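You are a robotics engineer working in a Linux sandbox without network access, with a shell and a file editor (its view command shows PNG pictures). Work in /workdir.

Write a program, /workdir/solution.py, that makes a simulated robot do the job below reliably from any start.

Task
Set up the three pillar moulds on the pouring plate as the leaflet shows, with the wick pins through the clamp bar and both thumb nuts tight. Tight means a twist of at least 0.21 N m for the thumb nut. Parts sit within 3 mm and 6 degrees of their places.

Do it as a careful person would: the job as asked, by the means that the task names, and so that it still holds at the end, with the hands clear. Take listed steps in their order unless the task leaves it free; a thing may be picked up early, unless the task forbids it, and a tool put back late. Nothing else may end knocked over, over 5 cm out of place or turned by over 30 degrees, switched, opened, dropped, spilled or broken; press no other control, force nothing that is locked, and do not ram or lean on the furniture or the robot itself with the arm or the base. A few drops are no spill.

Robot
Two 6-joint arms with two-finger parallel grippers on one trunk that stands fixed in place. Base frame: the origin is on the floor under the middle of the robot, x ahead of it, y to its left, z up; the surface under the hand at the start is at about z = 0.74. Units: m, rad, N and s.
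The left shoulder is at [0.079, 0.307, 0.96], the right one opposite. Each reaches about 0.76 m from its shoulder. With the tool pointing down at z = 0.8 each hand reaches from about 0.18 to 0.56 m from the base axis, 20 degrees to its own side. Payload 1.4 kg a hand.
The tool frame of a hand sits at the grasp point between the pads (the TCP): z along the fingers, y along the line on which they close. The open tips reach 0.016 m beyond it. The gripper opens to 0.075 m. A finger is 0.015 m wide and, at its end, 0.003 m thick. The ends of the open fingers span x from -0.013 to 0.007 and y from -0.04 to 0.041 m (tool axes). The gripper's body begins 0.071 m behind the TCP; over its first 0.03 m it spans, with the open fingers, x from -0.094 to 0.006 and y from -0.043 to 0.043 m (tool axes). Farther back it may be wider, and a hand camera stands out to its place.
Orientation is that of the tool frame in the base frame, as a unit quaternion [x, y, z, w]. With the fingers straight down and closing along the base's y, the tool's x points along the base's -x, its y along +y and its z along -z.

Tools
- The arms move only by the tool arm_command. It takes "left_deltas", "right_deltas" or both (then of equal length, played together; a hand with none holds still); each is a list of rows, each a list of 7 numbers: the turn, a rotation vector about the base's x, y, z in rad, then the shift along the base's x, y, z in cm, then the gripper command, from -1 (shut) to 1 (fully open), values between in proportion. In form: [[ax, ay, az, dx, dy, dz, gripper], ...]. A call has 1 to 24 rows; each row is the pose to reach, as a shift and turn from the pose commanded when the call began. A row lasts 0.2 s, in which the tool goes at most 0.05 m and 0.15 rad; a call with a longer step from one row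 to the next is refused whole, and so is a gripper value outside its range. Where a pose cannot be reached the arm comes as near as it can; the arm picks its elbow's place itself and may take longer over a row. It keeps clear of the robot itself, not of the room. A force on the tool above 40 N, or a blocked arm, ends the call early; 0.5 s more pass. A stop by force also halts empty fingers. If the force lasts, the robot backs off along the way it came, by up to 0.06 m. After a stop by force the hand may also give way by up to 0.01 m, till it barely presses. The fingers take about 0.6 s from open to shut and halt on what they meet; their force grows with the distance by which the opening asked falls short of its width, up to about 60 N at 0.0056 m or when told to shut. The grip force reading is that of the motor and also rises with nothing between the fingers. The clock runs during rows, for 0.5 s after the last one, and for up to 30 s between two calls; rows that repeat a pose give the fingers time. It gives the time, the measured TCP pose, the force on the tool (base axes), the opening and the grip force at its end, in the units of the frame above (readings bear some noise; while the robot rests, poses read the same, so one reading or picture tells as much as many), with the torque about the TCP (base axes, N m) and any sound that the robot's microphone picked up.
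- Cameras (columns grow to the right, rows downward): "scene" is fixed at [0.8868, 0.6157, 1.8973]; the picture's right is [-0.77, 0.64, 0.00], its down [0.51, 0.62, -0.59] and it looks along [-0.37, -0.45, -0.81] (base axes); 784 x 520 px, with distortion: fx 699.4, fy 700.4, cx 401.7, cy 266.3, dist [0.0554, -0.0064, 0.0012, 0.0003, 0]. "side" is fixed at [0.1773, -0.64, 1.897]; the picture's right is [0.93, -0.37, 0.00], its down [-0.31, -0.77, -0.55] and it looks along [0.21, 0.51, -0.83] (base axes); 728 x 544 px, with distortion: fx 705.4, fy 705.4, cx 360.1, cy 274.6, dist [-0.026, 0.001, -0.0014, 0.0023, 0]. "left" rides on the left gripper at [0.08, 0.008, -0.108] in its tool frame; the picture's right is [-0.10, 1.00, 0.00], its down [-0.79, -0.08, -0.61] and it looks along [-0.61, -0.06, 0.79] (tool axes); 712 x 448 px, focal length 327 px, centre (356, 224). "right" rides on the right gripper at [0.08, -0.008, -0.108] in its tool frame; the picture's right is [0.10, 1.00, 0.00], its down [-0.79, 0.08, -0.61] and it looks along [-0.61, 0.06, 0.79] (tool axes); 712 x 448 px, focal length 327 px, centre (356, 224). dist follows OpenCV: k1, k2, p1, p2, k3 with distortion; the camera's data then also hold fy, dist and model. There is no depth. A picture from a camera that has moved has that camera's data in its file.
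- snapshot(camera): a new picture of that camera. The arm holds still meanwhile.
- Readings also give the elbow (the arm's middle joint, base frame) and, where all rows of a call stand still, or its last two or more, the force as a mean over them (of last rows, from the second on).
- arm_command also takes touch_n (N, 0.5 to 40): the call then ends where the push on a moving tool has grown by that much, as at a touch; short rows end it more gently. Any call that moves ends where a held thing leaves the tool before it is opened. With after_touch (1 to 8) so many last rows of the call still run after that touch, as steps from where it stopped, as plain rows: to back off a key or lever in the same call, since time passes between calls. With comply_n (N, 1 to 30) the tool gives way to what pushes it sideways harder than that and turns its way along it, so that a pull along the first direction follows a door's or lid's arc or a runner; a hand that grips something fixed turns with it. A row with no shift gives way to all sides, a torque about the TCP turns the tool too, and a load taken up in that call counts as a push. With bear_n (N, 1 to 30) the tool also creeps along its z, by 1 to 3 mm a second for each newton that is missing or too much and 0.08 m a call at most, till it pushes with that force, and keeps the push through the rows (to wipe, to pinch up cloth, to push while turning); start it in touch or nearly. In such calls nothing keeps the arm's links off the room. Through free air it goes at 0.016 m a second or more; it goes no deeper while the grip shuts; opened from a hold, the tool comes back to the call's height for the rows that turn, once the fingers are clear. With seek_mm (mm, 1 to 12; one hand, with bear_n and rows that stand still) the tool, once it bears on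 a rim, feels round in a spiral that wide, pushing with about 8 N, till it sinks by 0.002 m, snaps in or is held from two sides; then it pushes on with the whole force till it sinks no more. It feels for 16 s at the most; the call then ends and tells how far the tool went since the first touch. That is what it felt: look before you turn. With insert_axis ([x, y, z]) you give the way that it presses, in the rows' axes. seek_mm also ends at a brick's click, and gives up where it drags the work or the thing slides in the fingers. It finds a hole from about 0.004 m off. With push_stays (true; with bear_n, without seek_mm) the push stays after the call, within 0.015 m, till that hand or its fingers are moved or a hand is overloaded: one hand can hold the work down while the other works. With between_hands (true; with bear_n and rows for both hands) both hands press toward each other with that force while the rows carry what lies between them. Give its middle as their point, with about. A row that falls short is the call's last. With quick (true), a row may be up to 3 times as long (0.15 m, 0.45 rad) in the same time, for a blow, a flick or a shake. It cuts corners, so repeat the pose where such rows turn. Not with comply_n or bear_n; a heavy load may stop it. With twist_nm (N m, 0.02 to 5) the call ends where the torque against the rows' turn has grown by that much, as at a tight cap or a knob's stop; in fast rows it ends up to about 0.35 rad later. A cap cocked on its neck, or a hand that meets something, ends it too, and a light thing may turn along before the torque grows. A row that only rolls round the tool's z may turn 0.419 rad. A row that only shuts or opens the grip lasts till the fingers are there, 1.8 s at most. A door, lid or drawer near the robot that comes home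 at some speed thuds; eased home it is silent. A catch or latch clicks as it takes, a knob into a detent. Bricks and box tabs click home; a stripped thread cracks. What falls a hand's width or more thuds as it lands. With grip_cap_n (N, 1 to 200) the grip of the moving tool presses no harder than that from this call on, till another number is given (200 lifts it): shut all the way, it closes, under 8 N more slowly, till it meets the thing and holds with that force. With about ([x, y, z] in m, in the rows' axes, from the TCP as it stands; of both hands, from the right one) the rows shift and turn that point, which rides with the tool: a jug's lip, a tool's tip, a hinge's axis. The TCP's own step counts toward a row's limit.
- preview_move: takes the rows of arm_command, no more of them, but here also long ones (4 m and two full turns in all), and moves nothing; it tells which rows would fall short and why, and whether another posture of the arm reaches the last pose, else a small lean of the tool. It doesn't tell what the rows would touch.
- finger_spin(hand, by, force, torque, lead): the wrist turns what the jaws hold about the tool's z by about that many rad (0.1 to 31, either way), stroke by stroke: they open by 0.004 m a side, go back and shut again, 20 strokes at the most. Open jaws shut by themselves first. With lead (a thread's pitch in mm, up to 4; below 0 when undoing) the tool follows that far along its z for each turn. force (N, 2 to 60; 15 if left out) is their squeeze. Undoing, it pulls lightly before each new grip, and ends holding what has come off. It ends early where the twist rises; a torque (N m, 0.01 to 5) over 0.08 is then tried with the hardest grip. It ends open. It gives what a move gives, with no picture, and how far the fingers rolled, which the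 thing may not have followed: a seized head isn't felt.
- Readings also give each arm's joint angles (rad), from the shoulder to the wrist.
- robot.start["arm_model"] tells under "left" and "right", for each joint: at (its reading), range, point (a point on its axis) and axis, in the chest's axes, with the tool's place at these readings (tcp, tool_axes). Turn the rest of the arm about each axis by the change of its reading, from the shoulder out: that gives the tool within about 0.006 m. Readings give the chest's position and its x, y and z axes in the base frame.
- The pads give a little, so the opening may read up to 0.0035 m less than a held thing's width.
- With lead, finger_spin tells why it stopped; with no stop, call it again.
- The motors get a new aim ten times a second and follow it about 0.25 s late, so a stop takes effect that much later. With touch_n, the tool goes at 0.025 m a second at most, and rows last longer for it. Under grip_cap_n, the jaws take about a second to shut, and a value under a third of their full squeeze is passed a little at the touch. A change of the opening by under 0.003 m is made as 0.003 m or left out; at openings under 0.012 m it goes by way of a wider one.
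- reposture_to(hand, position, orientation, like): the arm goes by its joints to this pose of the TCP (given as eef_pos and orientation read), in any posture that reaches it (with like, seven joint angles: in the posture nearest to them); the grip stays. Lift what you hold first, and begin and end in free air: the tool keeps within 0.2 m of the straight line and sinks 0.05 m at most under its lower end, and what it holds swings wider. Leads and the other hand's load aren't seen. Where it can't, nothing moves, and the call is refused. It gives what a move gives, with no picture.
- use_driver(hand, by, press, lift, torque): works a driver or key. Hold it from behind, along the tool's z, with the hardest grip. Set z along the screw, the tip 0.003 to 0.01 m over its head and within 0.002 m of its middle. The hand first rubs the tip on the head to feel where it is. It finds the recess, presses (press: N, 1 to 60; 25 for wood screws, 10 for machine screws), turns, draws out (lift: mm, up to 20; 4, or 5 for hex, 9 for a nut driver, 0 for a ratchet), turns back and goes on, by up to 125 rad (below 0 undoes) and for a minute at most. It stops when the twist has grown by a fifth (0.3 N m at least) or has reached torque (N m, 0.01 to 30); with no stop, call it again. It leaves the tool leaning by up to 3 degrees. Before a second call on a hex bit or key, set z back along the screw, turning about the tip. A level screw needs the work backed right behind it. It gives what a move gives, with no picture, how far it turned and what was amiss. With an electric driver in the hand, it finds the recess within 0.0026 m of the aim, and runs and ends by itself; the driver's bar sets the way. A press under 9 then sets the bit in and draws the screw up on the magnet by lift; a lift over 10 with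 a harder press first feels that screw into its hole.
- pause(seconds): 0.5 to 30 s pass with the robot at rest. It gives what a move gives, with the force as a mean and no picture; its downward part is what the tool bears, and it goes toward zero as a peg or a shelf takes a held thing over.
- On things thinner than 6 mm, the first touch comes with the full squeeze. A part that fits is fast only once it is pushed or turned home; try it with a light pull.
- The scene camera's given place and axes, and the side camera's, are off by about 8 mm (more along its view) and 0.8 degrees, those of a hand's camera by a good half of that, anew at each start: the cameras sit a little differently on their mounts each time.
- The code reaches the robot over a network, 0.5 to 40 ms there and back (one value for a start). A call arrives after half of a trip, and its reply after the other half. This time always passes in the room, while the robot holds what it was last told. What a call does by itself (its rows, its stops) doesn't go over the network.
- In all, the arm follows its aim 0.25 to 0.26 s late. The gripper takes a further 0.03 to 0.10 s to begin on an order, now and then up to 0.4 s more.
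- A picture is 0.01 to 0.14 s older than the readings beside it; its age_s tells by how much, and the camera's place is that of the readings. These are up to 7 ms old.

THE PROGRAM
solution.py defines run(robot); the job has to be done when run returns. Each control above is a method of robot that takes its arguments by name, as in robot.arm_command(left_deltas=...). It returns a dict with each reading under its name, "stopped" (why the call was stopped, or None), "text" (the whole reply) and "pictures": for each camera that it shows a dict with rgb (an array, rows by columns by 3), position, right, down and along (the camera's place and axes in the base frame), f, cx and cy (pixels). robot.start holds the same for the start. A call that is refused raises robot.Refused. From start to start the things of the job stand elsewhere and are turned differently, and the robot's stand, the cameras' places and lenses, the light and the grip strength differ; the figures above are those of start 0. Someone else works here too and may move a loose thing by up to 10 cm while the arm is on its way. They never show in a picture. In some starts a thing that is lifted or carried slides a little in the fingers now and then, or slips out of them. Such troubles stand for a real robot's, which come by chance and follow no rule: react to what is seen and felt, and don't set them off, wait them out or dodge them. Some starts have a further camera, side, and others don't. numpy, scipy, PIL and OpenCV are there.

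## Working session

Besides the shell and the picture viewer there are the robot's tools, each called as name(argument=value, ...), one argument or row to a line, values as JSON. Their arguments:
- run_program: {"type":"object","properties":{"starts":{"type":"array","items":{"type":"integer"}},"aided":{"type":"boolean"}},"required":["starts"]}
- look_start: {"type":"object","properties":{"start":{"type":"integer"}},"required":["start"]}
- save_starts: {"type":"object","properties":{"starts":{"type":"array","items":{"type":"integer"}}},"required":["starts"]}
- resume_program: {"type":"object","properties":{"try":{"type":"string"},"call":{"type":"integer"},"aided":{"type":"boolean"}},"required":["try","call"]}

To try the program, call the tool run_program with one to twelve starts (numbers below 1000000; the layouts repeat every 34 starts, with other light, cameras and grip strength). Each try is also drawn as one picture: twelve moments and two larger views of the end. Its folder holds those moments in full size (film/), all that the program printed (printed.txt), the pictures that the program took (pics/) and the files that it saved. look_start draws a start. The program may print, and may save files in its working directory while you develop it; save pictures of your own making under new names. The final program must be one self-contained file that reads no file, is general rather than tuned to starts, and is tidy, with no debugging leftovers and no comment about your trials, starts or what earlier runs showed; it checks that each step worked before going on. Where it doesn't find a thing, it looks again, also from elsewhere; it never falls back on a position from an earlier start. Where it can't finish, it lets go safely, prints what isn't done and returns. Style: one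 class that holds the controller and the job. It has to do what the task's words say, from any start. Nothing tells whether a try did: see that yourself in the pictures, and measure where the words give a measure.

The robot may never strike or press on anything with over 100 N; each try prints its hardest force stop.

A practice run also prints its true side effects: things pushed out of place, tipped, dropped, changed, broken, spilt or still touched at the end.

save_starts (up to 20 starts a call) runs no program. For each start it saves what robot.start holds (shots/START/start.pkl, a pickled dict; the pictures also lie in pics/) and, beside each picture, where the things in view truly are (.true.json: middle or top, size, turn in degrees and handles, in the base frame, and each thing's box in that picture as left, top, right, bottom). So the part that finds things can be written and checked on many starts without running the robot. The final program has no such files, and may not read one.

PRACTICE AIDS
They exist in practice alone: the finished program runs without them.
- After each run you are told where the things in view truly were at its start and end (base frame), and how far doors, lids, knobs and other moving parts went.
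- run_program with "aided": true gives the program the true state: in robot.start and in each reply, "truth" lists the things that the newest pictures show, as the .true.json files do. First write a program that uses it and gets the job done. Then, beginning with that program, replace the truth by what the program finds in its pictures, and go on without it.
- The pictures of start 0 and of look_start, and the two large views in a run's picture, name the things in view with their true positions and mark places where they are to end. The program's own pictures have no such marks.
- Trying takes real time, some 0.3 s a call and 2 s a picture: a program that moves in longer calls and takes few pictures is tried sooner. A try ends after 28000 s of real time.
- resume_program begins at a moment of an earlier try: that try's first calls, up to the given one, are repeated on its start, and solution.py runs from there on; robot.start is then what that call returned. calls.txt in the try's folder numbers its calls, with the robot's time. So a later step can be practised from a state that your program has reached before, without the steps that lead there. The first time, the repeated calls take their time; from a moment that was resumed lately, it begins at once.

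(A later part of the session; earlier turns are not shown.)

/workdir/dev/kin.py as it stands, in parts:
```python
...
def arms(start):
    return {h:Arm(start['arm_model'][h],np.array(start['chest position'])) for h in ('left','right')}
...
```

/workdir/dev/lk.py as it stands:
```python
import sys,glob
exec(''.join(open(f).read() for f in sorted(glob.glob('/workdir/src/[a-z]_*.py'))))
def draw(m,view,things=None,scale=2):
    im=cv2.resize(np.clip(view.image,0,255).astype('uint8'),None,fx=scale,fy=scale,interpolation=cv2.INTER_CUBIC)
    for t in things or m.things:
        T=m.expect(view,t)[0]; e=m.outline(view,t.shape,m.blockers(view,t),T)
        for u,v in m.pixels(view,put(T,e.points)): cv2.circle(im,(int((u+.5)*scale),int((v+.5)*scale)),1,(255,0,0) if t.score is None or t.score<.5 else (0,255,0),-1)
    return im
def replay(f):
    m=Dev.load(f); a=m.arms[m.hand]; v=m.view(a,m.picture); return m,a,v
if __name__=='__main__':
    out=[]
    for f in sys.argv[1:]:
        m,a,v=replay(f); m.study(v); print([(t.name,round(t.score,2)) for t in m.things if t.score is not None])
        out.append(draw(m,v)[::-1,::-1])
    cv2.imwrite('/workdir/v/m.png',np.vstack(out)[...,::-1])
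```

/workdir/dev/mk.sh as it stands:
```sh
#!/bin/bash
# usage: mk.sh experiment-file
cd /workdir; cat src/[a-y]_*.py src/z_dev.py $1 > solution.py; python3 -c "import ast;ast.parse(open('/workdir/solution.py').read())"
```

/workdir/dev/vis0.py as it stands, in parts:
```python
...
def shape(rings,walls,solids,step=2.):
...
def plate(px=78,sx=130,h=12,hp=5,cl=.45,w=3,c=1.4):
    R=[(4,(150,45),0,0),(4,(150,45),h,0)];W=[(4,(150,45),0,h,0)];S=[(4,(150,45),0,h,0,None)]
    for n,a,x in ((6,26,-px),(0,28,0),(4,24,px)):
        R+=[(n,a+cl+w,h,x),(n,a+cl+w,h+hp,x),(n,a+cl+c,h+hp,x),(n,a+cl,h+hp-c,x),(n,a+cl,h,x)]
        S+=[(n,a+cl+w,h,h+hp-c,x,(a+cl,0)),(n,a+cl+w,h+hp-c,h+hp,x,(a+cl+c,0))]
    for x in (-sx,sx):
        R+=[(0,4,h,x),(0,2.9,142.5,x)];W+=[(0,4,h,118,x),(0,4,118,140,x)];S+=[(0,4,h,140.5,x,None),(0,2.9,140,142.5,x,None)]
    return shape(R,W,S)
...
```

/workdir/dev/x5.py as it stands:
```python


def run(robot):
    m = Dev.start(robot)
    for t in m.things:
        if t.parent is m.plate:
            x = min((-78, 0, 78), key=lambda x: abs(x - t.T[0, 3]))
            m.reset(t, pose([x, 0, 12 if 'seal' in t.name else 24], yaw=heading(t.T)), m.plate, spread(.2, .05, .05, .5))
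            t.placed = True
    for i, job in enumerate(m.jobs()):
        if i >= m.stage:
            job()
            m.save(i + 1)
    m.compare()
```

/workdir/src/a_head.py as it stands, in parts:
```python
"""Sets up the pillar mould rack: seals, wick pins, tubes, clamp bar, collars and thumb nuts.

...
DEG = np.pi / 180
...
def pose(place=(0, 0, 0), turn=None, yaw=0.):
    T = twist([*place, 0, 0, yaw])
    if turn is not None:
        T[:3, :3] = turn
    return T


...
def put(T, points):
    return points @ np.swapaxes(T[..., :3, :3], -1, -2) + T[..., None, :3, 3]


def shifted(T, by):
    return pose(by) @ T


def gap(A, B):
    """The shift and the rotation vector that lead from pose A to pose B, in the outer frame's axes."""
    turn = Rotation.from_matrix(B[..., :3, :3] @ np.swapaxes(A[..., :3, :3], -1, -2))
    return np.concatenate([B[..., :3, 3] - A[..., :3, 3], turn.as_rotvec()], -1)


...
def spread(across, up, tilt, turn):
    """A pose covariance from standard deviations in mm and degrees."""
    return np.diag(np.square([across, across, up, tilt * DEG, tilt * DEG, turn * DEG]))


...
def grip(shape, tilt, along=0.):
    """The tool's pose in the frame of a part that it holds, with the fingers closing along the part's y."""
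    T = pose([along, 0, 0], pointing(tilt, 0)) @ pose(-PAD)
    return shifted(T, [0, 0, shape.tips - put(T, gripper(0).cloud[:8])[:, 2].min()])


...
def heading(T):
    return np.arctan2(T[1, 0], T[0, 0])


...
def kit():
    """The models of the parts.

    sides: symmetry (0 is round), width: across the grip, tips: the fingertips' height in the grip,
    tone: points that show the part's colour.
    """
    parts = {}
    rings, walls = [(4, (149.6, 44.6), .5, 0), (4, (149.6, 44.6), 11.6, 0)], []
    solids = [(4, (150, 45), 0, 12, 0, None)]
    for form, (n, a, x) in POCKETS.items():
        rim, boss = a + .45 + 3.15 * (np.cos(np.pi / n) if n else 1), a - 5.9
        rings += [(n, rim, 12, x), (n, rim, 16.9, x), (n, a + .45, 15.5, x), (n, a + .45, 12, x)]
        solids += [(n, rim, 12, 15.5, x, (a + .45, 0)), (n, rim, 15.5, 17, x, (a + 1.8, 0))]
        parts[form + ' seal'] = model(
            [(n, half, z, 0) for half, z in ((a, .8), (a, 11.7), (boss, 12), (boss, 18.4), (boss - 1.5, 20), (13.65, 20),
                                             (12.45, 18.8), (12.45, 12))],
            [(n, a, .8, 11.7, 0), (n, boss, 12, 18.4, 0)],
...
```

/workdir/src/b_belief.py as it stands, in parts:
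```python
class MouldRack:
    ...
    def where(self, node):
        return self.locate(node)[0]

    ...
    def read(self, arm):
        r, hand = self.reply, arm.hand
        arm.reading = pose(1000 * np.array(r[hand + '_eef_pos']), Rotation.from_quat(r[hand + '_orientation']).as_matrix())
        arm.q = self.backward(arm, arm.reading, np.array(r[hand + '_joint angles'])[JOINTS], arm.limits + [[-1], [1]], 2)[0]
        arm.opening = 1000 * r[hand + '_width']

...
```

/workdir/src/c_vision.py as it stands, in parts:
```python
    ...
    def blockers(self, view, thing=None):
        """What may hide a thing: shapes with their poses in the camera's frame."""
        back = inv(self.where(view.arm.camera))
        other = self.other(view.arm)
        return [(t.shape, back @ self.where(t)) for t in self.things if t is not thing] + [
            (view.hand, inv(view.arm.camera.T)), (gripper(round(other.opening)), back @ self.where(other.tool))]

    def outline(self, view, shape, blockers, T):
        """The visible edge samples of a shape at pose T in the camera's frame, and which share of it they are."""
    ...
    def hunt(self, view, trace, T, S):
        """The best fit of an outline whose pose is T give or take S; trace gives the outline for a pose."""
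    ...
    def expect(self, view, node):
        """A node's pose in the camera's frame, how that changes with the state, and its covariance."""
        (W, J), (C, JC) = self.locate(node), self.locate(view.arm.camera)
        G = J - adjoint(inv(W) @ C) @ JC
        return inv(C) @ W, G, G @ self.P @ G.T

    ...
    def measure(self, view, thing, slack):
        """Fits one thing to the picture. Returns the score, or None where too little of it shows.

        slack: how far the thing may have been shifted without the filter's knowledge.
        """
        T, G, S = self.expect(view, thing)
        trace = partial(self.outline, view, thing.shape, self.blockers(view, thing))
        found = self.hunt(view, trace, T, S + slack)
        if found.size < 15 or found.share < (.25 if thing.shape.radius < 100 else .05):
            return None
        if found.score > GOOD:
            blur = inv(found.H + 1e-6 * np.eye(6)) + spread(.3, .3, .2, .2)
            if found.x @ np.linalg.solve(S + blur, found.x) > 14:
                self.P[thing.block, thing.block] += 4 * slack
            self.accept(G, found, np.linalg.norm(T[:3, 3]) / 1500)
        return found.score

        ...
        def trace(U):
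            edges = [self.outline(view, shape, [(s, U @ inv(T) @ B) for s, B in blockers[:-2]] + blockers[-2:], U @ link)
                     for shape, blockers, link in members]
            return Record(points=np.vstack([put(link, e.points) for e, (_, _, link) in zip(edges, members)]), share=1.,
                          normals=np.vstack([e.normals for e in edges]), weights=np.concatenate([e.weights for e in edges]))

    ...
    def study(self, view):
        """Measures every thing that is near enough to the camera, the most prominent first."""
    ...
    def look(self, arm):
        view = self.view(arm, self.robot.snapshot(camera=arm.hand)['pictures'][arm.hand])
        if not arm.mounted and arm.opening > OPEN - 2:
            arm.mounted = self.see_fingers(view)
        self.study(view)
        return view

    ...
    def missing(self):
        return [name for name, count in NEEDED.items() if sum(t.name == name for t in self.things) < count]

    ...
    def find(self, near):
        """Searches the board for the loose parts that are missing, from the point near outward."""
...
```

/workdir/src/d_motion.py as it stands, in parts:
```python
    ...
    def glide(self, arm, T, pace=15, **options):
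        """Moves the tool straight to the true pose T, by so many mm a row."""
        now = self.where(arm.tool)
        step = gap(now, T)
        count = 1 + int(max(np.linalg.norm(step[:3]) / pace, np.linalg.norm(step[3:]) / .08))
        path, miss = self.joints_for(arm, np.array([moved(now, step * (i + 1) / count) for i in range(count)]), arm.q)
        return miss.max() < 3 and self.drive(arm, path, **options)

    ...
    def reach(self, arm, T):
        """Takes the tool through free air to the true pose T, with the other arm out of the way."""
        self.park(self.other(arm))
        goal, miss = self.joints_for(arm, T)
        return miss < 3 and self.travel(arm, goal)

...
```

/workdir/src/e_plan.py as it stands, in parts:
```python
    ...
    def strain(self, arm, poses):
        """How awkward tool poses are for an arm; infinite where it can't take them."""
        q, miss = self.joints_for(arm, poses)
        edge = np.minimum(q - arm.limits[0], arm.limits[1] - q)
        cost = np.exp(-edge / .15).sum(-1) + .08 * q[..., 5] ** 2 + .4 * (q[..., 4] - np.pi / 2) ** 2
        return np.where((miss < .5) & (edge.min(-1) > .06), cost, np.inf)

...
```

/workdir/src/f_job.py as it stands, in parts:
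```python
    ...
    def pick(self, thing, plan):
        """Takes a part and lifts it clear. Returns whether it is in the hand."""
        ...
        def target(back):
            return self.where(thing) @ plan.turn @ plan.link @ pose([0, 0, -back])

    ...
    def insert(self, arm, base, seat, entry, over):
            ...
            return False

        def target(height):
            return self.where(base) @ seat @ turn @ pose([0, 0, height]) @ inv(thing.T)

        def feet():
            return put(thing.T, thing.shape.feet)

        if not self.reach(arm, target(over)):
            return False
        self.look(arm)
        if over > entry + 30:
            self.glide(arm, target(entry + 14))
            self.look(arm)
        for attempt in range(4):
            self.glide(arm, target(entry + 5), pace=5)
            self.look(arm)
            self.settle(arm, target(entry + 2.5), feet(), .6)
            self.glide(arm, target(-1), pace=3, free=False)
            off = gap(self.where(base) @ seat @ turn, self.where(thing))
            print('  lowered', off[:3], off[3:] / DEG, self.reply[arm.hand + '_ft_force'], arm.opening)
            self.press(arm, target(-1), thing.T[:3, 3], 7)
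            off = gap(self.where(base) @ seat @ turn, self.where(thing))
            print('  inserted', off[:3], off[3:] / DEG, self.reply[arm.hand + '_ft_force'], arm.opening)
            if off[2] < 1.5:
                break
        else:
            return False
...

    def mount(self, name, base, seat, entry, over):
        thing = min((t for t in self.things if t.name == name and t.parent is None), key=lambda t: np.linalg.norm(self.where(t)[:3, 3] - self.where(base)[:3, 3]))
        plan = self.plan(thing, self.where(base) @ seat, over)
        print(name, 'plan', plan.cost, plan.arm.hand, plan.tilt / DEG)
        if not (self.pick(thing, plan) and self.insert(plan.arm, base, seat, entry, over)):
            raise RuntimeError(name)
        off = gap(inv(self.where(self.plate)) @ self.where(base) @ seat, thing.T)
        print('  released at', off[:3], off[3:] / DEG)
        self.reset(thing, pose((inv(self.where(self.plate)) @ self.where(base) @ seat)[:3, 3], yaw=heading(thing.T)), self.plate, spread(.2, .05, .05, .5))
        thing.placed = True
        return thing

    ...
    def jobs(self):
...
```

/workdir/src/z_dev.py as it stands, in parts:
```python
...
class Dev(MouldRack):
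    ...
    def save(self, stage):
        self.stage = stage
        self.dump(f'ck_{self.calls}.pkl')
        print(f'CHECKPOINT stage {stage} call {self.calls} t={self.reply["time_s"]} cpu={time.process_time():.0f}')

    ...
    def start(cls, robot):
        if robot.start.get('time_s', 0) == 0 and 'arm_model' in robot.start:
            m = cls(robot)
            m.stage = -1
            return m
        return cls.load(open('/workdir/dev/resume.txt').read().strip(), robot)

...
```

View /workdir/v/m.png

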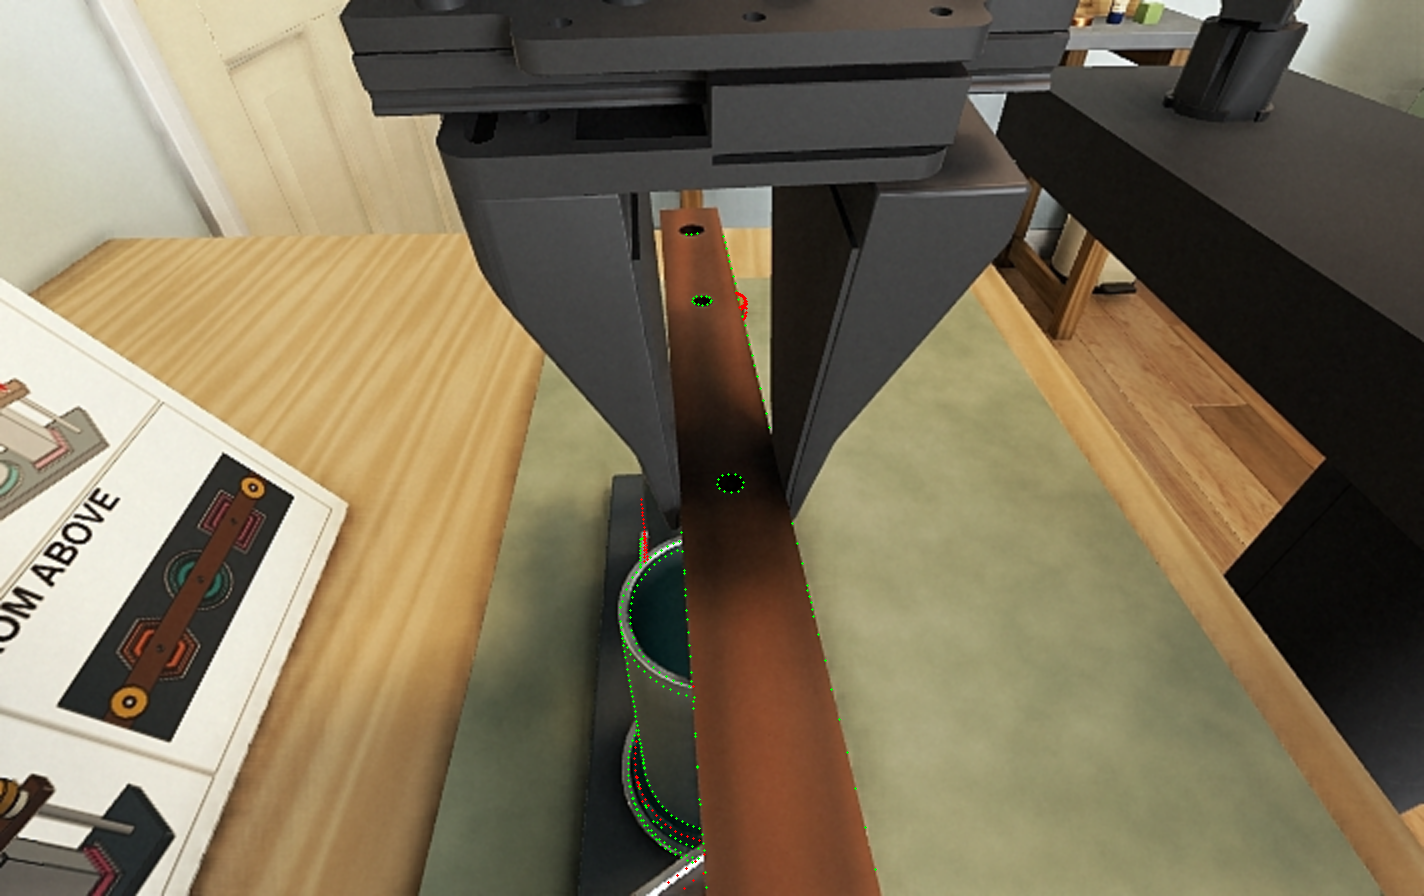

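```bash
cd /workdir; sed -i 's/solids = \[(4, (150, 45), 0, 12, 0, None)\]/solids = [(4, (149.8, 44.8), 0, 12, 0, None)]/' src/a_head.py; cat > dev/t10.py <<'E'
exec(open('/workdir/dev/lk.py').read().split("if __name__")[0])
out=[]
for n in (254,258,260,262,267,269,277,297):
    m,a,v=replay(f'runs/017_start21/lk_{n}.pkl')
    bar=[t for t in m.things if t.name=='clamp bar'][0]
    h0=heading(m.where(m.plate))/DEG, heading(m.where(bar))/DEG
    m.study(v)
    print(n, np.round(h0,2), np.round([heading(m.where(m.plate))/DEG, heading(m.where(bar))/DEG],2), m.where(m.plate)[:3,3], a.offset.T/DEG, [(t.name,round(float(t.score),2)) for t in m.things if t.score is not None], a.q)
    if n in (262,267): out.append(draw(m,v)[::-1,::-1])
cv2.imwrite('/workdir/v/m.png',np.vstack(out)[...,::-1])
E
python3 dev/t10.py
```

```text
254 [-89.11 -89.3 ] [-88.98 -89.29] [449.84 129.54 750.88] [ 0.49  0.68 -0.23 -1.63  1.17  0.15] [('plate', 0.65), ('square tube', 0.7), ('round tube', 0.53), ('hexagon tube', 0.67), ('thumb nut', 0.62)] [0.61 0.62 1.58 0.56 1.86 0.58]
258 [-88.98 -89.28] [-89.   -89.28] [450.   129.45 750.86] [ 0.49  0.69 -0.23 -1.63  1.17  0.16] [('plate', 0.64), ('square tube', 0.71), ('round tube', 0.59), ('hexagon tube', 0.72)] [0.66 0.44 1.59 0.71 1.88 0.63]
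260 [-89.   -89.29] [-88.97 -89.28] [450.04 129.71 750.84] [ 0.46  0.71 -0.27 -1.6   1.12  0.09] [('plate', 0.63), ('clamp bar', 0.74), ('square tube', 0.69), ('round tube', 0.62)] [ 0.6   0.24  2.11  0.71  1.41 -0.95]
262 [-88.47 -89.29] [-88.93 -89.3 ] [449.49 130.52 750.76] [ 0.47  0.73 -0.34 -1.55  1.16  0.11] [('plate', 0.64), ('clamp bar', 0.74), ('square tube', 0.71)] [ 0.62  0.39  2.17  0.5   1.41 -0.92]
267 [-88.59 -89.12] [-89.7  -89.26] [450.8  130.44 751.2 ] [ 0.48  0.75 -0.33 -1.56  1.15  0.08] [('plate', 0.63), ('clamp bar', 0.73), ('round tube', 0.69)] [ 0.42  0.67  1.12  1.31  1.39 -1.11]
269 [-87.14 -86.99] [-88.59 -87.  ] [450.16 131.46 751.21] [ 0.48  0.74 -0.32 -1.57  1.14  0.07] [('plate', 0.64), ('clamp bar', 0.74), ('round tube', 0.66)] [ 0.42  0.69  1.14  1.27  1.4  -1.08]
277 [-87.19 -87.13] [-88.4  -87.17] [449.48 132.03 751.17] [ 0.47  0.74 -0.32 -1.57  1.14  0.06] [('plate', 0.65), ('clamp bar', 0.73), ('round tube', 0.59)] [ 0.42  0.68  1.15  1.27  1.4  -1.08]
297 [-87.25 -87.12] [-89.04 -87.14] [450.63 131.9  751.38] [ 0.47  0.75 -0.32 -1.58  1.14  0.05] [('plate', 0.63), ('clamp bar', 0.74), ('round tube', 0.7)] [ 0.42  0.68  1.16  1.27  1.39 -1.08]
```

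View /workdir/v/m.png

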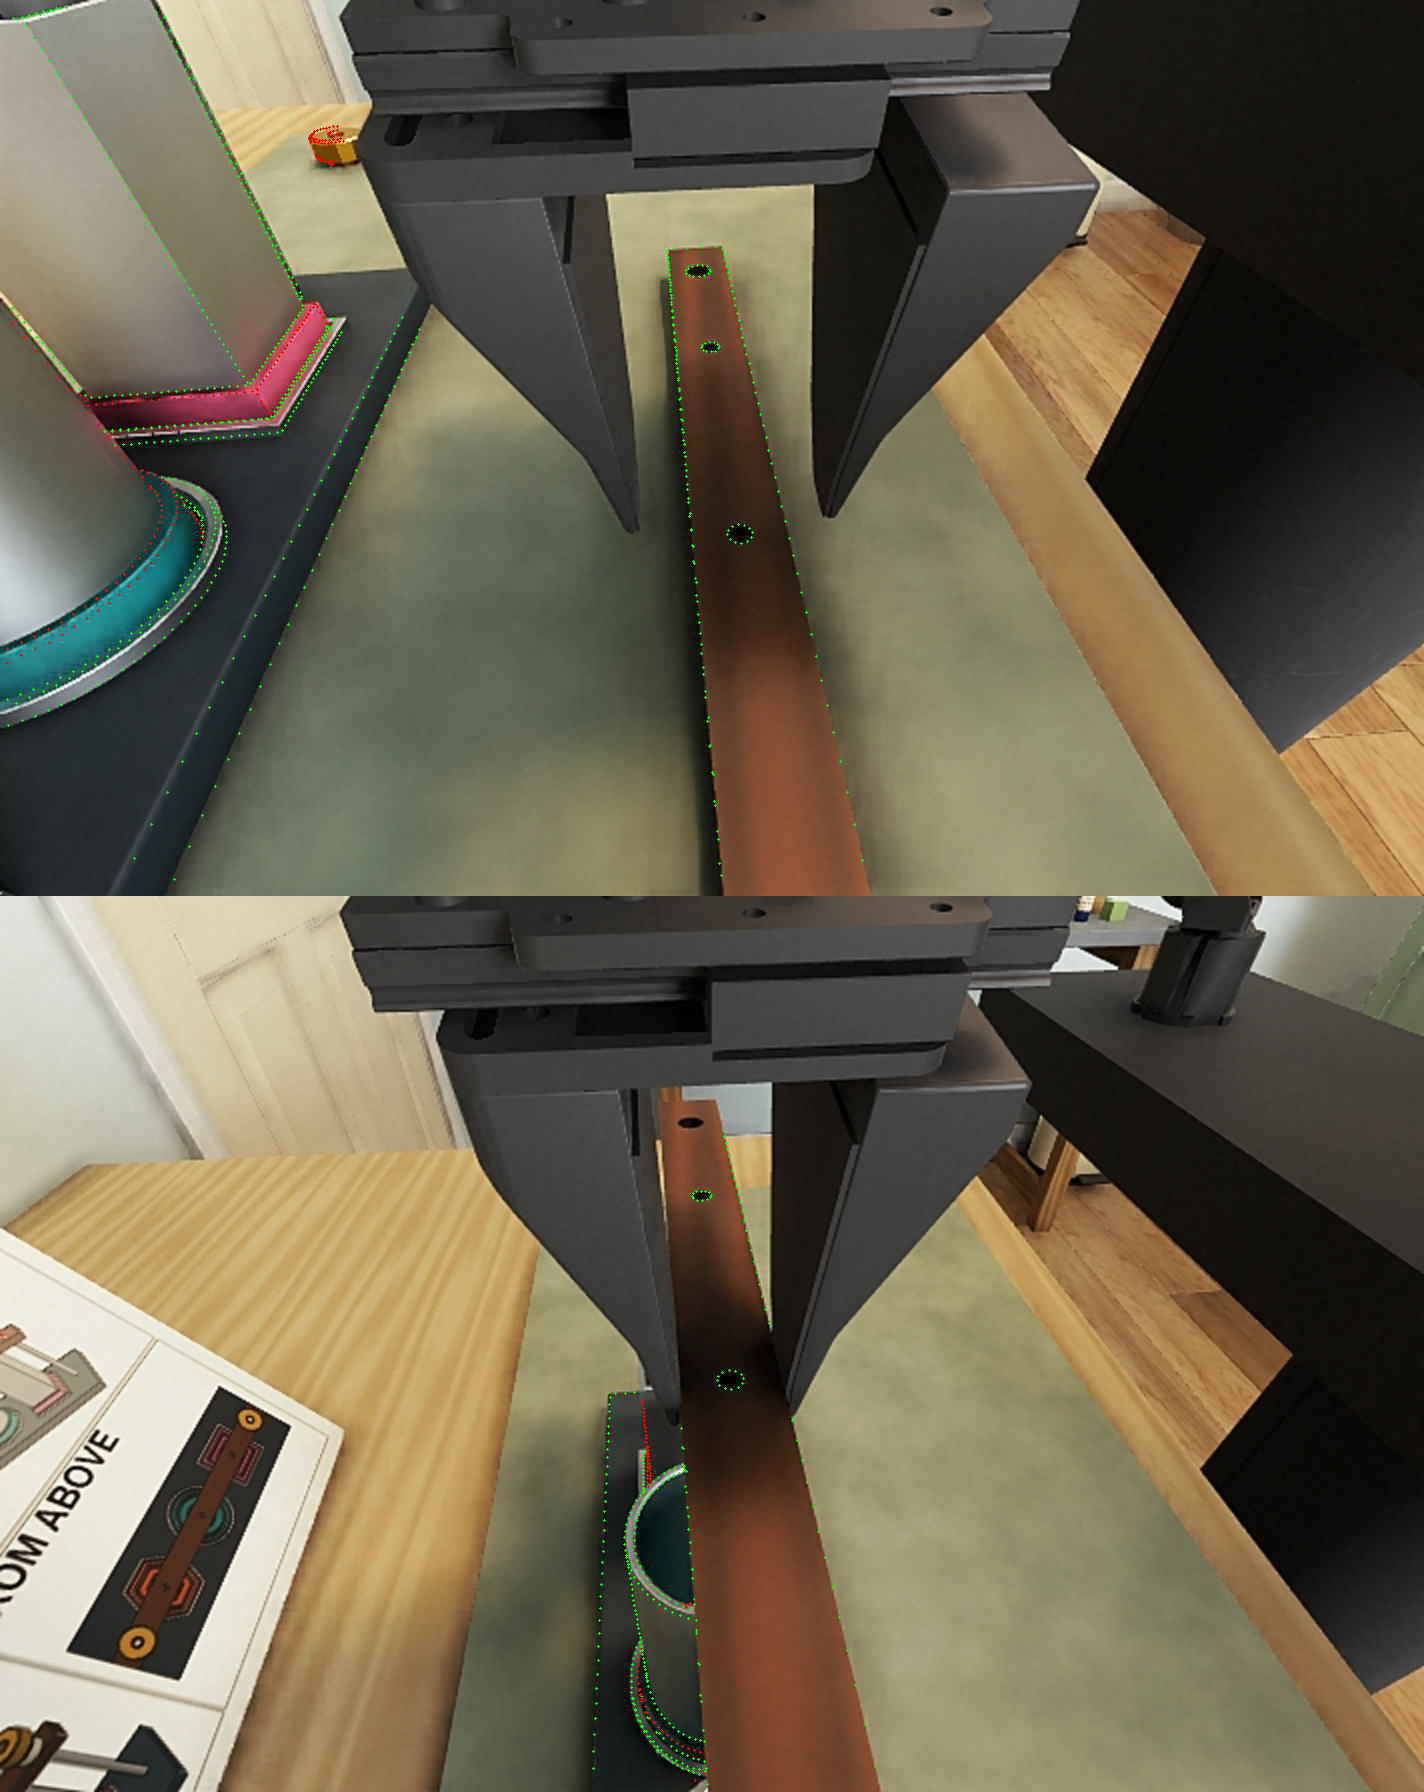

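```bash
cd /workdir; python3 - <<'E'
p='src/c_vision.py'; s=open(p).read()
s=s.replace('''        found = self.hunt(view, trace, T, S + slack)
        if found.size < 15 or found.share < (.25 if thing.shape.radius < 100 else .05):
            return None
''','''        share = trace(T).share
        if share < (.25 if thing.shape.radius < 100 else .05):
            return None
        slack = slack * (share > .2)
        found = self.hunt(view, trace, T, S + slack)
        if found.size < 15:
            return None
''')
open(p,'w').write(s)
p='src/f_job.py'; s=open(p).read()
s=s.replace('''        if not self.reach(arm, target(over)):
            return False
        self.look(arm)
''','''        aside = self.site[:3, 1] * -45 * (thing.name == 'clamp bar')
        if not self.reach(arm, shifted(target(over), aside)):
            return False
        self.look(arm)
''')
s=s.replace('''            self.glide(arm, target(-1), pace=3, free=False)
''','''            self.glide(arm, target(max(entry - 11, -1)), pace=3, free=False)
            self.P[self.plate.block, self.plate.block] += spread(.3, 0, 0, .1)
            if entry > 12:
                off = gap(self.where(base) @ seat @ turn, self.where(thing))
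                print('  entered', off[:3], off[3:] / DEG, self.reply[arm.hand + '_ft_force'], arm.opening)
                if off[2] > entry - 6:
                    continue
                self.glide(arm, target(-1), pace=3, free=False)
''')
open(p,'w').write(s)
E
cat > dev/t11.py <<'E'
exec(open('/workdir/dev/lk.py').read().split("if __name__")[0])
for f in sorted(glob.glob('runs/017_start21/lk_*.pkl')):
    m,a,v=replay(f)
    T=m.expect(v,m.plate)[0]; e=m.outline(v,m.plate.shape,m.blockers(v,m.plate),T)
    print(f[-7:], round(e.share,2), round(e.weights.sum()))
E
python3 dev/t11.py; dev/mk.sh dev/x5.py; echo /workdir/runs/017_start21/ck_258.pkl > dev/resume.txt; head -3 runs/017_start21/calls.txt; tail -3 runs/017_start21/calls.txt
```

```text
204.pkl 0.03 40
206.pkl 0.02 23
217.pkl 0.12 154
219.pkl 0.35 413
221.pkl 0.39 466
227.pkl 0.42 506
231.pkl 0.38 444
233.pkl 0.03 35
235.pkl 0.0 4
241.pkl 0.05 68
243.pkl 0.31 366
245.pkl 0.35 415
254.pkl 0.4 469
258.pkl 0.27 296
260.pkl 0.4 444
262.pkl 0.3 329
267.pkl 0.1 116
269.pkl 0.11 131
277.pkl 0.11 127
286.pkl 0.11 132
297.pkl 0.09 101
1 3.2 s arm_command
2 7.0 s arm_command
3 7.0 s snapshot
298 440.5 s arm_command
299 443.9 s arm_command
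300 445.5 s arm_command
```

resume_program(
  try="017_start21",
  call=258,
  aided=true,
)

```text
start 21: the program crashed; ended at 454 s after 45 calls; force stops 0; side effects: none; picture: runs/018_start21/film.png
truly, at the start (base frame, m): pouring plate middle [0.455, 0.129, 0.822], turned -89.0 degrees; hexagon seal middle [0.391, 0.358, 0.761], turned -89.0 degrees; wick pin middle [0.49, 0.45, 0.805], turned -89.0 degrees; hexagon mould tube middle [0.3, -0.104, 0.793], turned -89.0 degrees; round seal middle [0.291, 0.356, 0.761], turned -89.0 degrees; wick pin middle [0.39, 0.448, 0.805], turned -89.0 degrees; round mould tube middle [0.5, -0.1, 0.793], turned -89.0 degrees; square seal middle [0.491, 0.36, 0.761], turned -89.0 degrees; wick pin middle [0.29, 0.446, 0.805], turned -89.0 degrees; square mould tube middle [0.4, -0.102, 0.793], turned -89.0 degrees; clamp bar middle [0.305, 0.126, 0.757], turned -89.0 degrees; nylon collar middle [0.301, -0.194, 0.755], turned -89.0 degrees; nylon collar middle [0.366, -0.193, 0.755], turned -89.0 degrees; thumb nut middle [0.436, -0.191, 0.758], turned -89.0 degrees; thumb nut middle [0.506, -0.19, 0.758], turned -89.0 degrees; lavender pane middle [0.553, 0.62, 0.807], turned -90.0 degrees
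truly, at the end (base frame, m): pouring plate middle [0.455, 0.129, 0.822], turned -89.0 degrees; hexagon seal middle [0.454, 0.207, 0.773], turned -149.0 degrees; wick pin middle [0.454, 0.207, 0.829], turned -154.0 degrees; hexagon mould tube middle [0.454, 0.207, 0.818], turned -89.0 degrees; round seal middle [0.455, 0.13, 0.774], turned -178.0 degrees; wick pin middle [0.455, 0.128, 0.83], turned -142.0 degrees; round mould tube middle [0.455, 0.129, 0.818], turned -68.0 degrees; square seal middle [0.457, 0.051, 0.773], turned -89.0 degrees; wick pin middle [0.456, 0.051, 0.829], turned -146.0 degrees; square mould tube middle [0.457, 0.051, 0.817], turned 2.0 degrees; clamp bar middle [0.455, 0.129, 0.868], turned -89.0 degrees; nylon collar middle [0.301, -0.194, 0.755], turned -89.0 degrees; nylon collar middle [0.453, 0.259, 0.876], turned -31.0 degrees; thumb nut middle [0.436, -0.191, 0.758], turned -89.0 degrees; thumb nut middle [0.506, -0.19, 0.758], turned -89.0 degrees; pillar mould work board middle [0.395, 0.128, 0.745], turned -89.0 degrees
1 -0.47  0.91] [ 0.01 -0.33 -0.03] [0.4, 0.4, 0.7] 21.5
  press lag [ -2.  36.  29. -15. -14.   1.] tau [ 0.04  2.76  1.58 -0.11 -0.07  0.  ]
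  inserted [ 0.08 -0.14 -0.36] [ 0.01  0.15 -0.08] [-0.1, 0.2, 6.8] 21.5
  look 276 left t=417.6 al=True [-0.   0.3  0.6] [-0.1 -0.   0.1] ppl0.66 cba0.71 rtu0.66 0.2
  seen at [0.1  0.27 0.41] [-0.02  0.13  0.04]
  jaws 28 27.4 0.0 420.0
  look 280 left t=421.9 al=True [ 0.2  0.6 -0.8] [ 0.1 -0.  -0. ] ppl0.67 cba0.73 stu0.65 rtu0.64 0.3
  released at [0.42 0.2  0.05] [-0.03  0.04 -0.12]
CHECKPOINT stage 10 call 280 t=421.9 cpu=3
collar plan 2.3767949047642976 left 29.999999999999996
  look 282 left t=427.5 al=True [0.8 0.1 1.3] [ 0.1  0.  -0. ] cco0.73 tnu0.66 tnu0.66 0.2
  look 284 left t=429.2 al=True [ 0.4 -0.1  0. ] [-0. -0. -0.] cco0.71 tnu0.65 tnu0.68 0.2
  settle True 3 [[-0.7, -0.5, -1.2]] sag [ 0. -4.  1. -2.  2.  0.] fr [2. 7. 4. 2. 5. 4.]
  jaws 0 20.8 36.0 433.5
  look 292 left t=442.0 al=True [-0.1 -0.3  0.5] [-0.   0.1 -0.1] ppl0.63 cba0.70 rtu0.55 htu0.71 cco0.67 0.2
  look 294 left t=443.6 al=True [0.2 0.6 0.2] [ 0. -0.  0.] ppl0.64 cba0.71 rtu0.55 htu0.70 cco0.68 0.2
  settle True 1 [[-0.4, -0.1, 0.6], [-0.4, -0.1, 0.6]] sag [ 1. -5.  6. -7.  0.  0.] fr [2. 7. 3. 2. 5. 4.]
  entered [-0.1   0.39 10.87] [-0.04  0.08  0.02] [-1.1, 0.2, 0.5] 20.8
  lowered [-0.25  0.82 -0.16] [-0.07  0.08  0.13] [0.1, 0.5, 0.8] 20.8
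  press lag [ 2. 32. 32. 48.  2.  1.] tau [ 0.03  1.65  1.61  0.52  0.03 -0.03]
  inserted [-1.29 -0.06 -3.1 ] [ 0.1   0.3  -0.06] [0.9, 0.0, 4.3] 20.8
  look 299 left t=449.4 al=True [ 0.2 -0.3  0.5] [-0.1 -0.1  0. ] ppl0.63 cba0.36 rtu0.58 htu0.72 cco0.66 0.4
  seen at [ 0.25  0.19 -1.64] [0.17 0.32 0.19]
  jaws 28 27.9 0.1 451.8
  look 303 left t=453.7 al=True [-0.3  0.3 -0.7] [ 0.3  0.1 -0.3] ppl0.64 cba0.68 stu0.68 rtu0.59 htu0.70 cco0.69 0.3
  released at [ 0.09 -0.51 -0.13] [-0.01  0.02 90.  ]
CHECKPOINT stage 11 call 303 t=453.7 cpu=5
Traceback (most recent call last):
  File "solution.py", line 1142, in run
    job()
    ~~~^^
  File "solution.py", line 996, in mount
    thing = min((t for t in self.things if t.name == name and t.parent is None), key=lambda t: np.linalg.norm(self.where(t)[:3, 3] - self.where(base)[:3, 3]))
ValueError: min() iterable argument is empty
```

```bash
cd /workdir; python3 dev/lk.py runs/018_start21/lk_280.pkl runs/018_start21/lk_303.pkl
```

```text
[('plate', np.float64(0.67)), ('clamp bar', np.float64(0.73)), ('square tube', np.float64(0.65)), ('round tube', np.float64(0.64))]
[('plate', np.float64(0.64)), ('clamp bar', np.float64(0.68)), ('square tube', np.float64(0.68)), ('round tube', np.float64(0.59)), ('hexagon tube', np.float64(0.7)), ('collar', np.float64(0.69))]
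```

View /workdir/v/m.png

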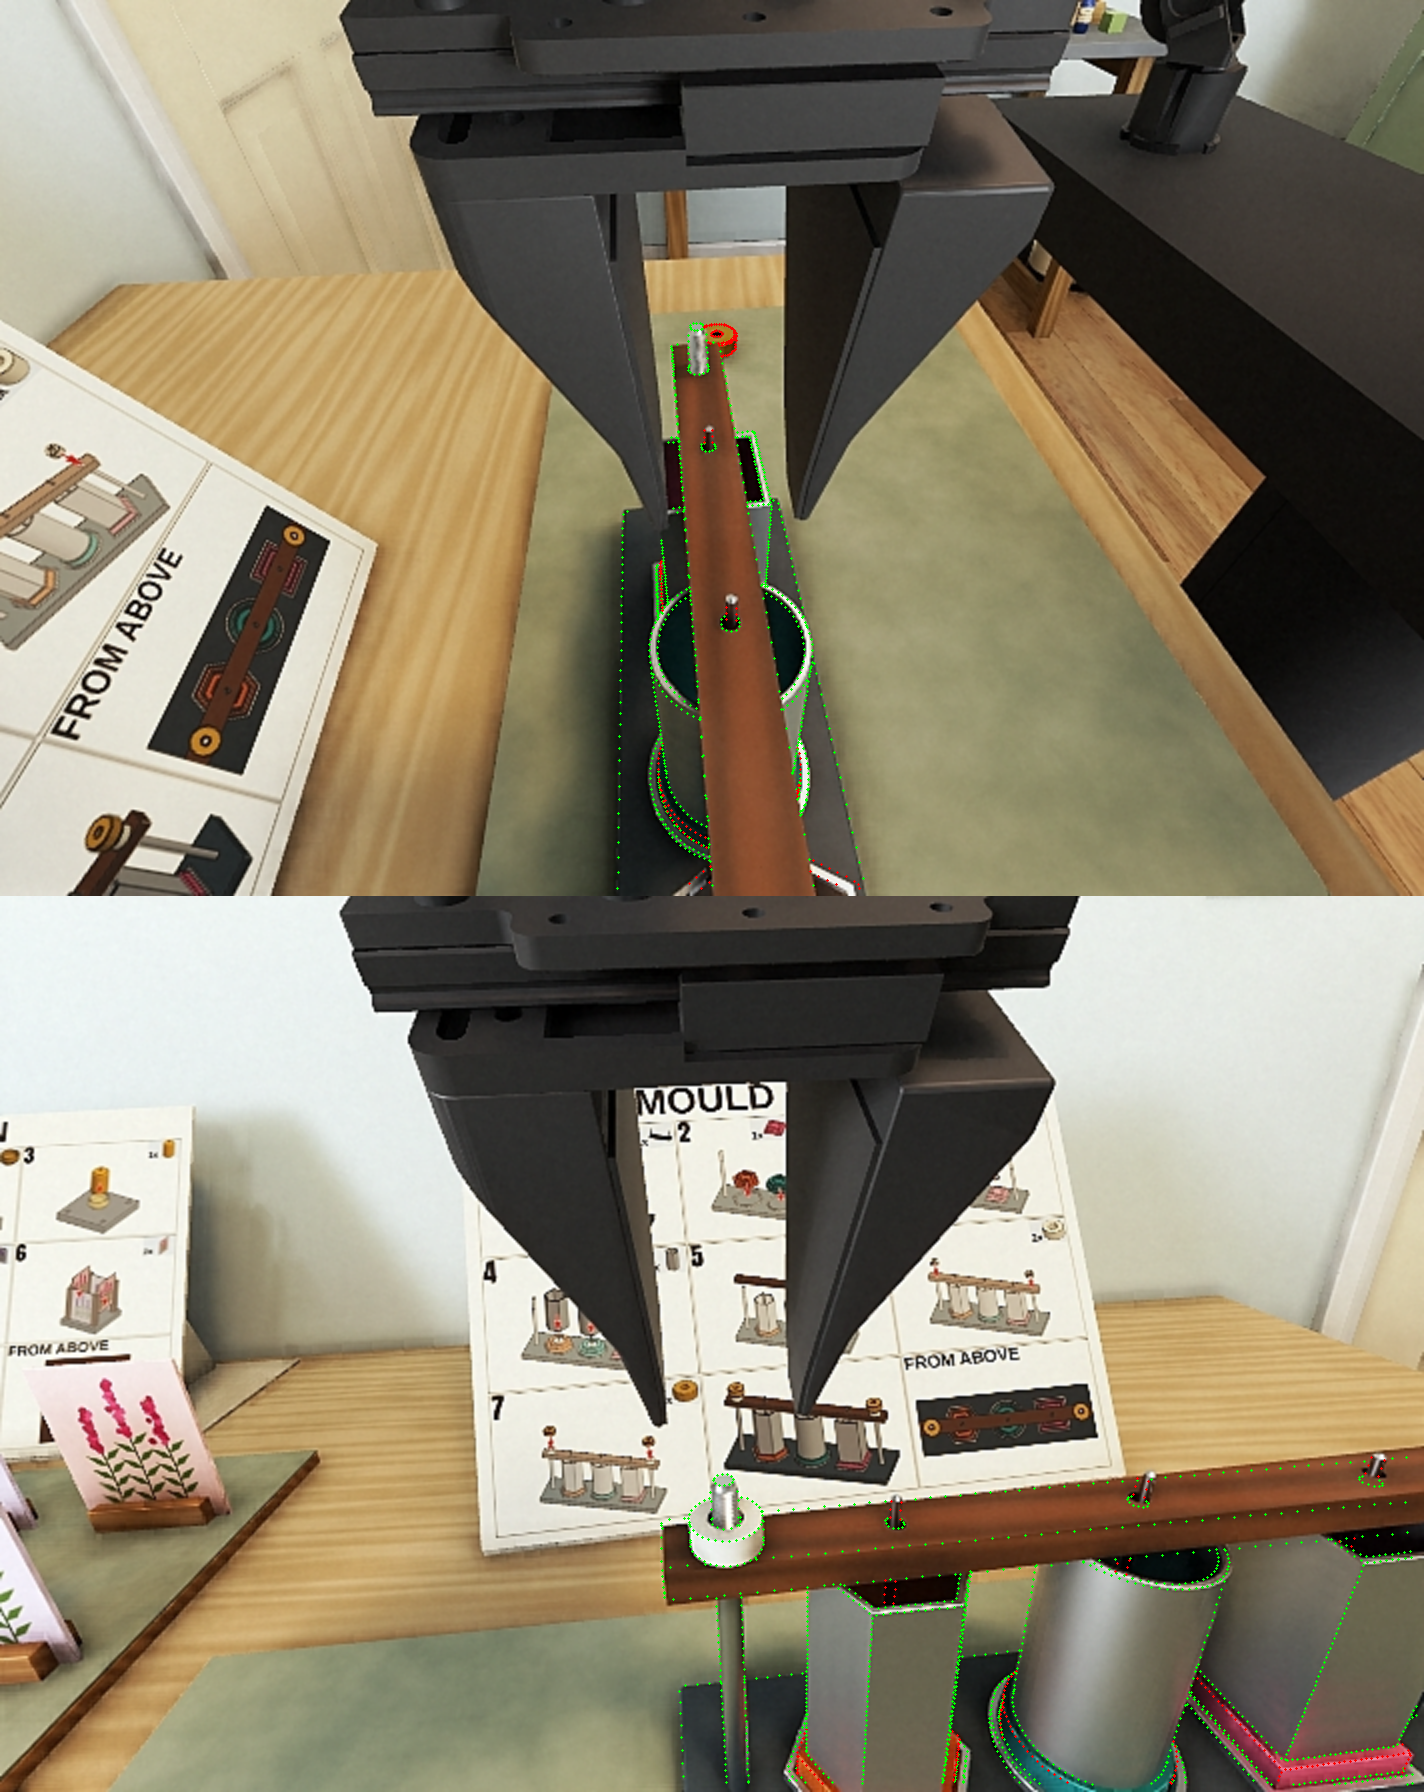

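```bash
cd /workdir; python3 - <<'E'
p='src/f_job.py'; s=open(p).read()
s=s.replace('''                self.glide(arm, target(-1), pace=3, free=False)
''','''                self.glide(arm, target(2 if thing.name == 'collar' else -1), pace=3, free=False)
                if thing.name == 'collar':
                    break
''')
s=s.replace('''    def mount(self, name, base, seat, entry, over):
''','''    def mount(self, name, base, seat, entry, over):
        if name in self.missing():
            self.find(put(self.site, np.array([[270, -110, 0.]]))[0])
''')
open(p,'w').write(s)
E
cat > dev/x6.py <<'E'


def swing(m, arm, W, tilts=range(0, 51, 10)):
    best = (-np.inf,)
    yaws = np.arange(-24, 25) * 7.5 * DEG + np.arctan2(*(W[:3, 3] - arm.points[0])[1::-1])
    for tilt in np.array(tilts) * DEG:
        link = grip(m.kit['thumb nut'], tilt)
        poses = np.array([pose(W[:3, 3], yaw=y) @ link for y in yaws])
        cost = np.maximum(m.strain(arm, poses), m.strain(arm, shifted(poses, [0, 0, 25])))
        print(round(tilt / DEG), ' '.join('%.1f' % c if c < 9 else '-' for c in cost[::2]))
        for n in (8, 12, 16, 20, 24):
            worst = np.lib.stride_tricks.sliding_window_view(cost, n + 1).max(1)
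            value = np.log(n) * 1.5 - worst.min() - 2 * tilt
            if value > best[0]:
                k = worst.argmin()
                best = value, tilt, yaws[k:k + n + 1][::-1]
    return best


def report(m, arm, nut, W, txt):
    off = gap(W, m.where(nut))
    print(txt, off[:3], off[3:] / DEG, 'F', m.reply[arm.hand + '_ft_force'], 'M', m.reply[arm.hand + '_wrist_torque'], round(arm.opening, 1), m.reply['time_s'])


def run(robot):
    m = Dev.start(robot)
    for i, job in enumerate(m.jobs()):
        if i >= m.stage:
            job()
            m.save(i + 1)
    seat = pose([-130, 0, 130])
    arm = m.arms['left']
    _, tilt, yaws = swing(m, arm, m.where(m.plate) @ seat)
    print(tilt / DEG, yaws / DEG)
    nut = min((t for t in m.things if t.name == 'thumb nut'), key=lambda t: t.T[0, 3])
    plan = m.plan(nut, m.where(m.plate) @ seat, 30)
    print(plan)
    print(m.pick(nut, plan))
    m.save(20)
E
dev/mk.sh dev/x6.py; echo /workdir/runs/018_start21/ck_280.pkl > dev/resume.txt
```

```text
(no output)
```

resume_program(
  try="018_start21",
  call=280,
  aided=true,
)

```text
start 21: the program crashed; ended at 556 s after 74 calls; force stops 0; side effects: none; picture: runs/019_start21/film.png
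truly, at the start (base frame, m): pouring plate middle [0.455, 0.129, 0.822], turned -89.0 degrees; hexagon seal middle [0.391, 0.358, 0.761], turned -89.0 degrees; wick pin middle [0.49, 0.45, 0.805], turned -89.0 degrees; hexagon mould tube middle [0.3, -0.104, 0.793], turned -89.0 degrees; round seal middle [0.291, 0.356, 0.761], turned -89.0 degrees; wick pin middle [0.39, 0.448, 0.805], turned -89.0 degrees; round mould tube middle [0.5, -0.1, 0.793], turned -89.0 degrees; square seal middle [0.491, 0.36, 0.761], turned -89.0 degrees; wick pin middle [0.29, 0.446, 0.805], turned -89.0 degrees; square mould tube middle [0.4, -0.102, 0.793], turned -89.0 degrees; clamp bar middle [0.305, 0.126, 0.757], turned -89.0 degrees; nylon collar middle [0.301, -0.194, 0.755], turned -89.0 degrees; nylon collar middle [0.366, -0.193, 0.755], turned -89.0 degrees; thumb nut middle [0.436, -0.191, 0.758], turned -89.0 degrees; thumb nut middle [0.506, -0.19, 0.758], turned -89.0 degrees; lavender pane middle [0.553, 0.62, 0.807], turned -90.0 degrees
truly, at the end (base frame, m): pouring plate middle [0.455, 0.129, 0.822], turned -89.0 degrees; hexagon seal middle [0.454, 0.207, 0.773], turned -149.0 degrees; wick pin middle [0.454, 0.207, 0.829], turned -154.0 degrees; hexagon mould tube middle [0.454, 0.207, 0.818], turned -89.0 degrees; round seal middle [0.455, 0.13, 0.774], turned -178.0 degrees; wick pin middle [0.455, 0.128, 0.83], turned -142.0 degrees; round mould tube middle [0.455, 0.129, 0.818], turned -68.0 degrees; square seal middle [0.457, 0.051, 0.773], turned -89.0 degrees; wick pin middle [0.456, 0.051, 0.829], turned -146.0 degrees; square mould tube middle [0.457, 0.051, 0.817], turned 2.0 degrees; clamp bar middle [0.455, 0.128, 0.867], turned -89.0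 degrees; nylon collar middle [0.301, -0.194, 0.755], turned -89.0 degrees; nylon collar middle [0.453, 0.259, 0.88], turned -30.0 degrees; thumb nut middle [0.436, -0.191, 0.758], turned -89.0 degrees; thumb nut middle [0.506, -0.19, 0.758], turned -89.0 degrees; lavender pane middle [0.553, 0.62, 0.807], turned -90.0 degrees
 cba0.69 rtu0.57 htu0.71 cco0.69 0.3
  settle True 2 [[-0.0, -0.4, 0.3], [-0.0, -0.4, 0.3]] sag [ 3. -1. -2. -1.  4.  3.] fr [3. 7. 4. 4. 3. 3.]
  entered [ 0.02  0.25 11.15] [0.11 0.27 0.07] [-0.3, 0.2, 1.2] 20.8
  look 325 left t=503.6 al=True [-0.  -0.2  0. ] [-0.  -0.  -0.1] ppl0.60 cba0.71 rtu0.62 htu0.70 cco0.71 0.3
  seen at [ 0.4  -0.3   1.81] [-0.02  0.24 -0.04]
  jaws 28 27.9 0.1 505.6
  look 329 left t=507.5 al=True [-0.  -0.2 -0.2] [-0.  0.  0.] ppl0.64 cba0.71 stu0.66 rtu0.61 htu0.70 cco0.70 0.2
  released at [0.37 1.26 0.26] [-0.03  0.06 90.  ]
CHECKPOINT stage 11 call 329 t=507.5 cpu=10
  look 332 right t=517.2 al=True [ 0.2 -0.2  0.1] [-0.2 -0.2 -0.3] ppl0.71 cba0.68 tnu0.67 0.2
  finds [] 11
  look 334 right t=519.1 al=True [ 0.2  0.1 -0.1] [0.  0.  0.1] ppl0.70 cba0.67 tnu0.67 0.1
  finds [] 11
  look 336 right t=521.7 al=True [0.1 0.3 0.1] [-0.   0.1  0.2] ppl0.71 cba0.69 stu0.71 tnu0.66 tnu0.66 0.2
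  finds [] 12
  look 338 right t=525.0 al=True [ 0.1 -0.3 -0.2] [ 0.  -0.1 -0.2] ppl0.69 cba0.65 stu0.69 rtu0.67 0.2
  finds [] 12
  look 340 right t=527.7 al=True [-0.4  0.  -0.2] [0.1 0.1 0.2] ppl0.71 cba0.65 stu0.68 rtu0.68 htu0.67 0.2
  finds [] 13
  look 344 left t=540.5 al=True [-0.2 -0.2  0.1] [ 0.  -0.2  0. ] ppl0.71 cba0.70 stu0.69 rtu0.63 htu0.71 cco0.46 0.3
  finds [] 14
  look 346 left t=543.5 al=True [ 0.  -0.5 -0.2] [-0.   0.2 -0.3] ppl0.68 cba0.71 stu0.70 rtu0.65 htu0.70 cco0.48 0.3
  finds [] 14
  look 348 left t=547.0 al=True [-0.3 -0.2  0.3] [ 0.1 -0.1  0. ] ppl0.69 cba0.70 stu0.68 htu0.69 cco0.49 0.2
  finds [] 15
  look 350 left t=549.5 al=True [-0.1  0.2 -0.4] [-0.1  0.1  0.1] ppl0.68 cba0.72 stu0.70 rtu0.67 htu0.70 cco0.56 0.4
  finds [] 16
  look 352 left t=553.0 al=True [0.1 0.3 0.3] [ 0.1 -0.1 -0.1] ppl0.67 cba0.68 rtu0.66 htu0.70 cco0.43 0.2
  finds [] 16
  look 354 left t=555.5 al=True [-0.1  0.8 -0.1] [-0.   0.   0.2] ppl0.66 cba0.68 htu0.72 cco0.43 0.2
  finds [] 17
Traceback (most recent call last):
  File "solution.py", line 1163, in run
    job()
    ~~~^^
  File "solution.py", line 1000, in mount
    thing = min((t for t in self.things if t.name == name and t.parent is None), key=lambda t: np.linalg.norm(self.where(t)[:3, 3] - self.where(base)[:3, 3]))
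ValueError: min() iterable argument is empty
```

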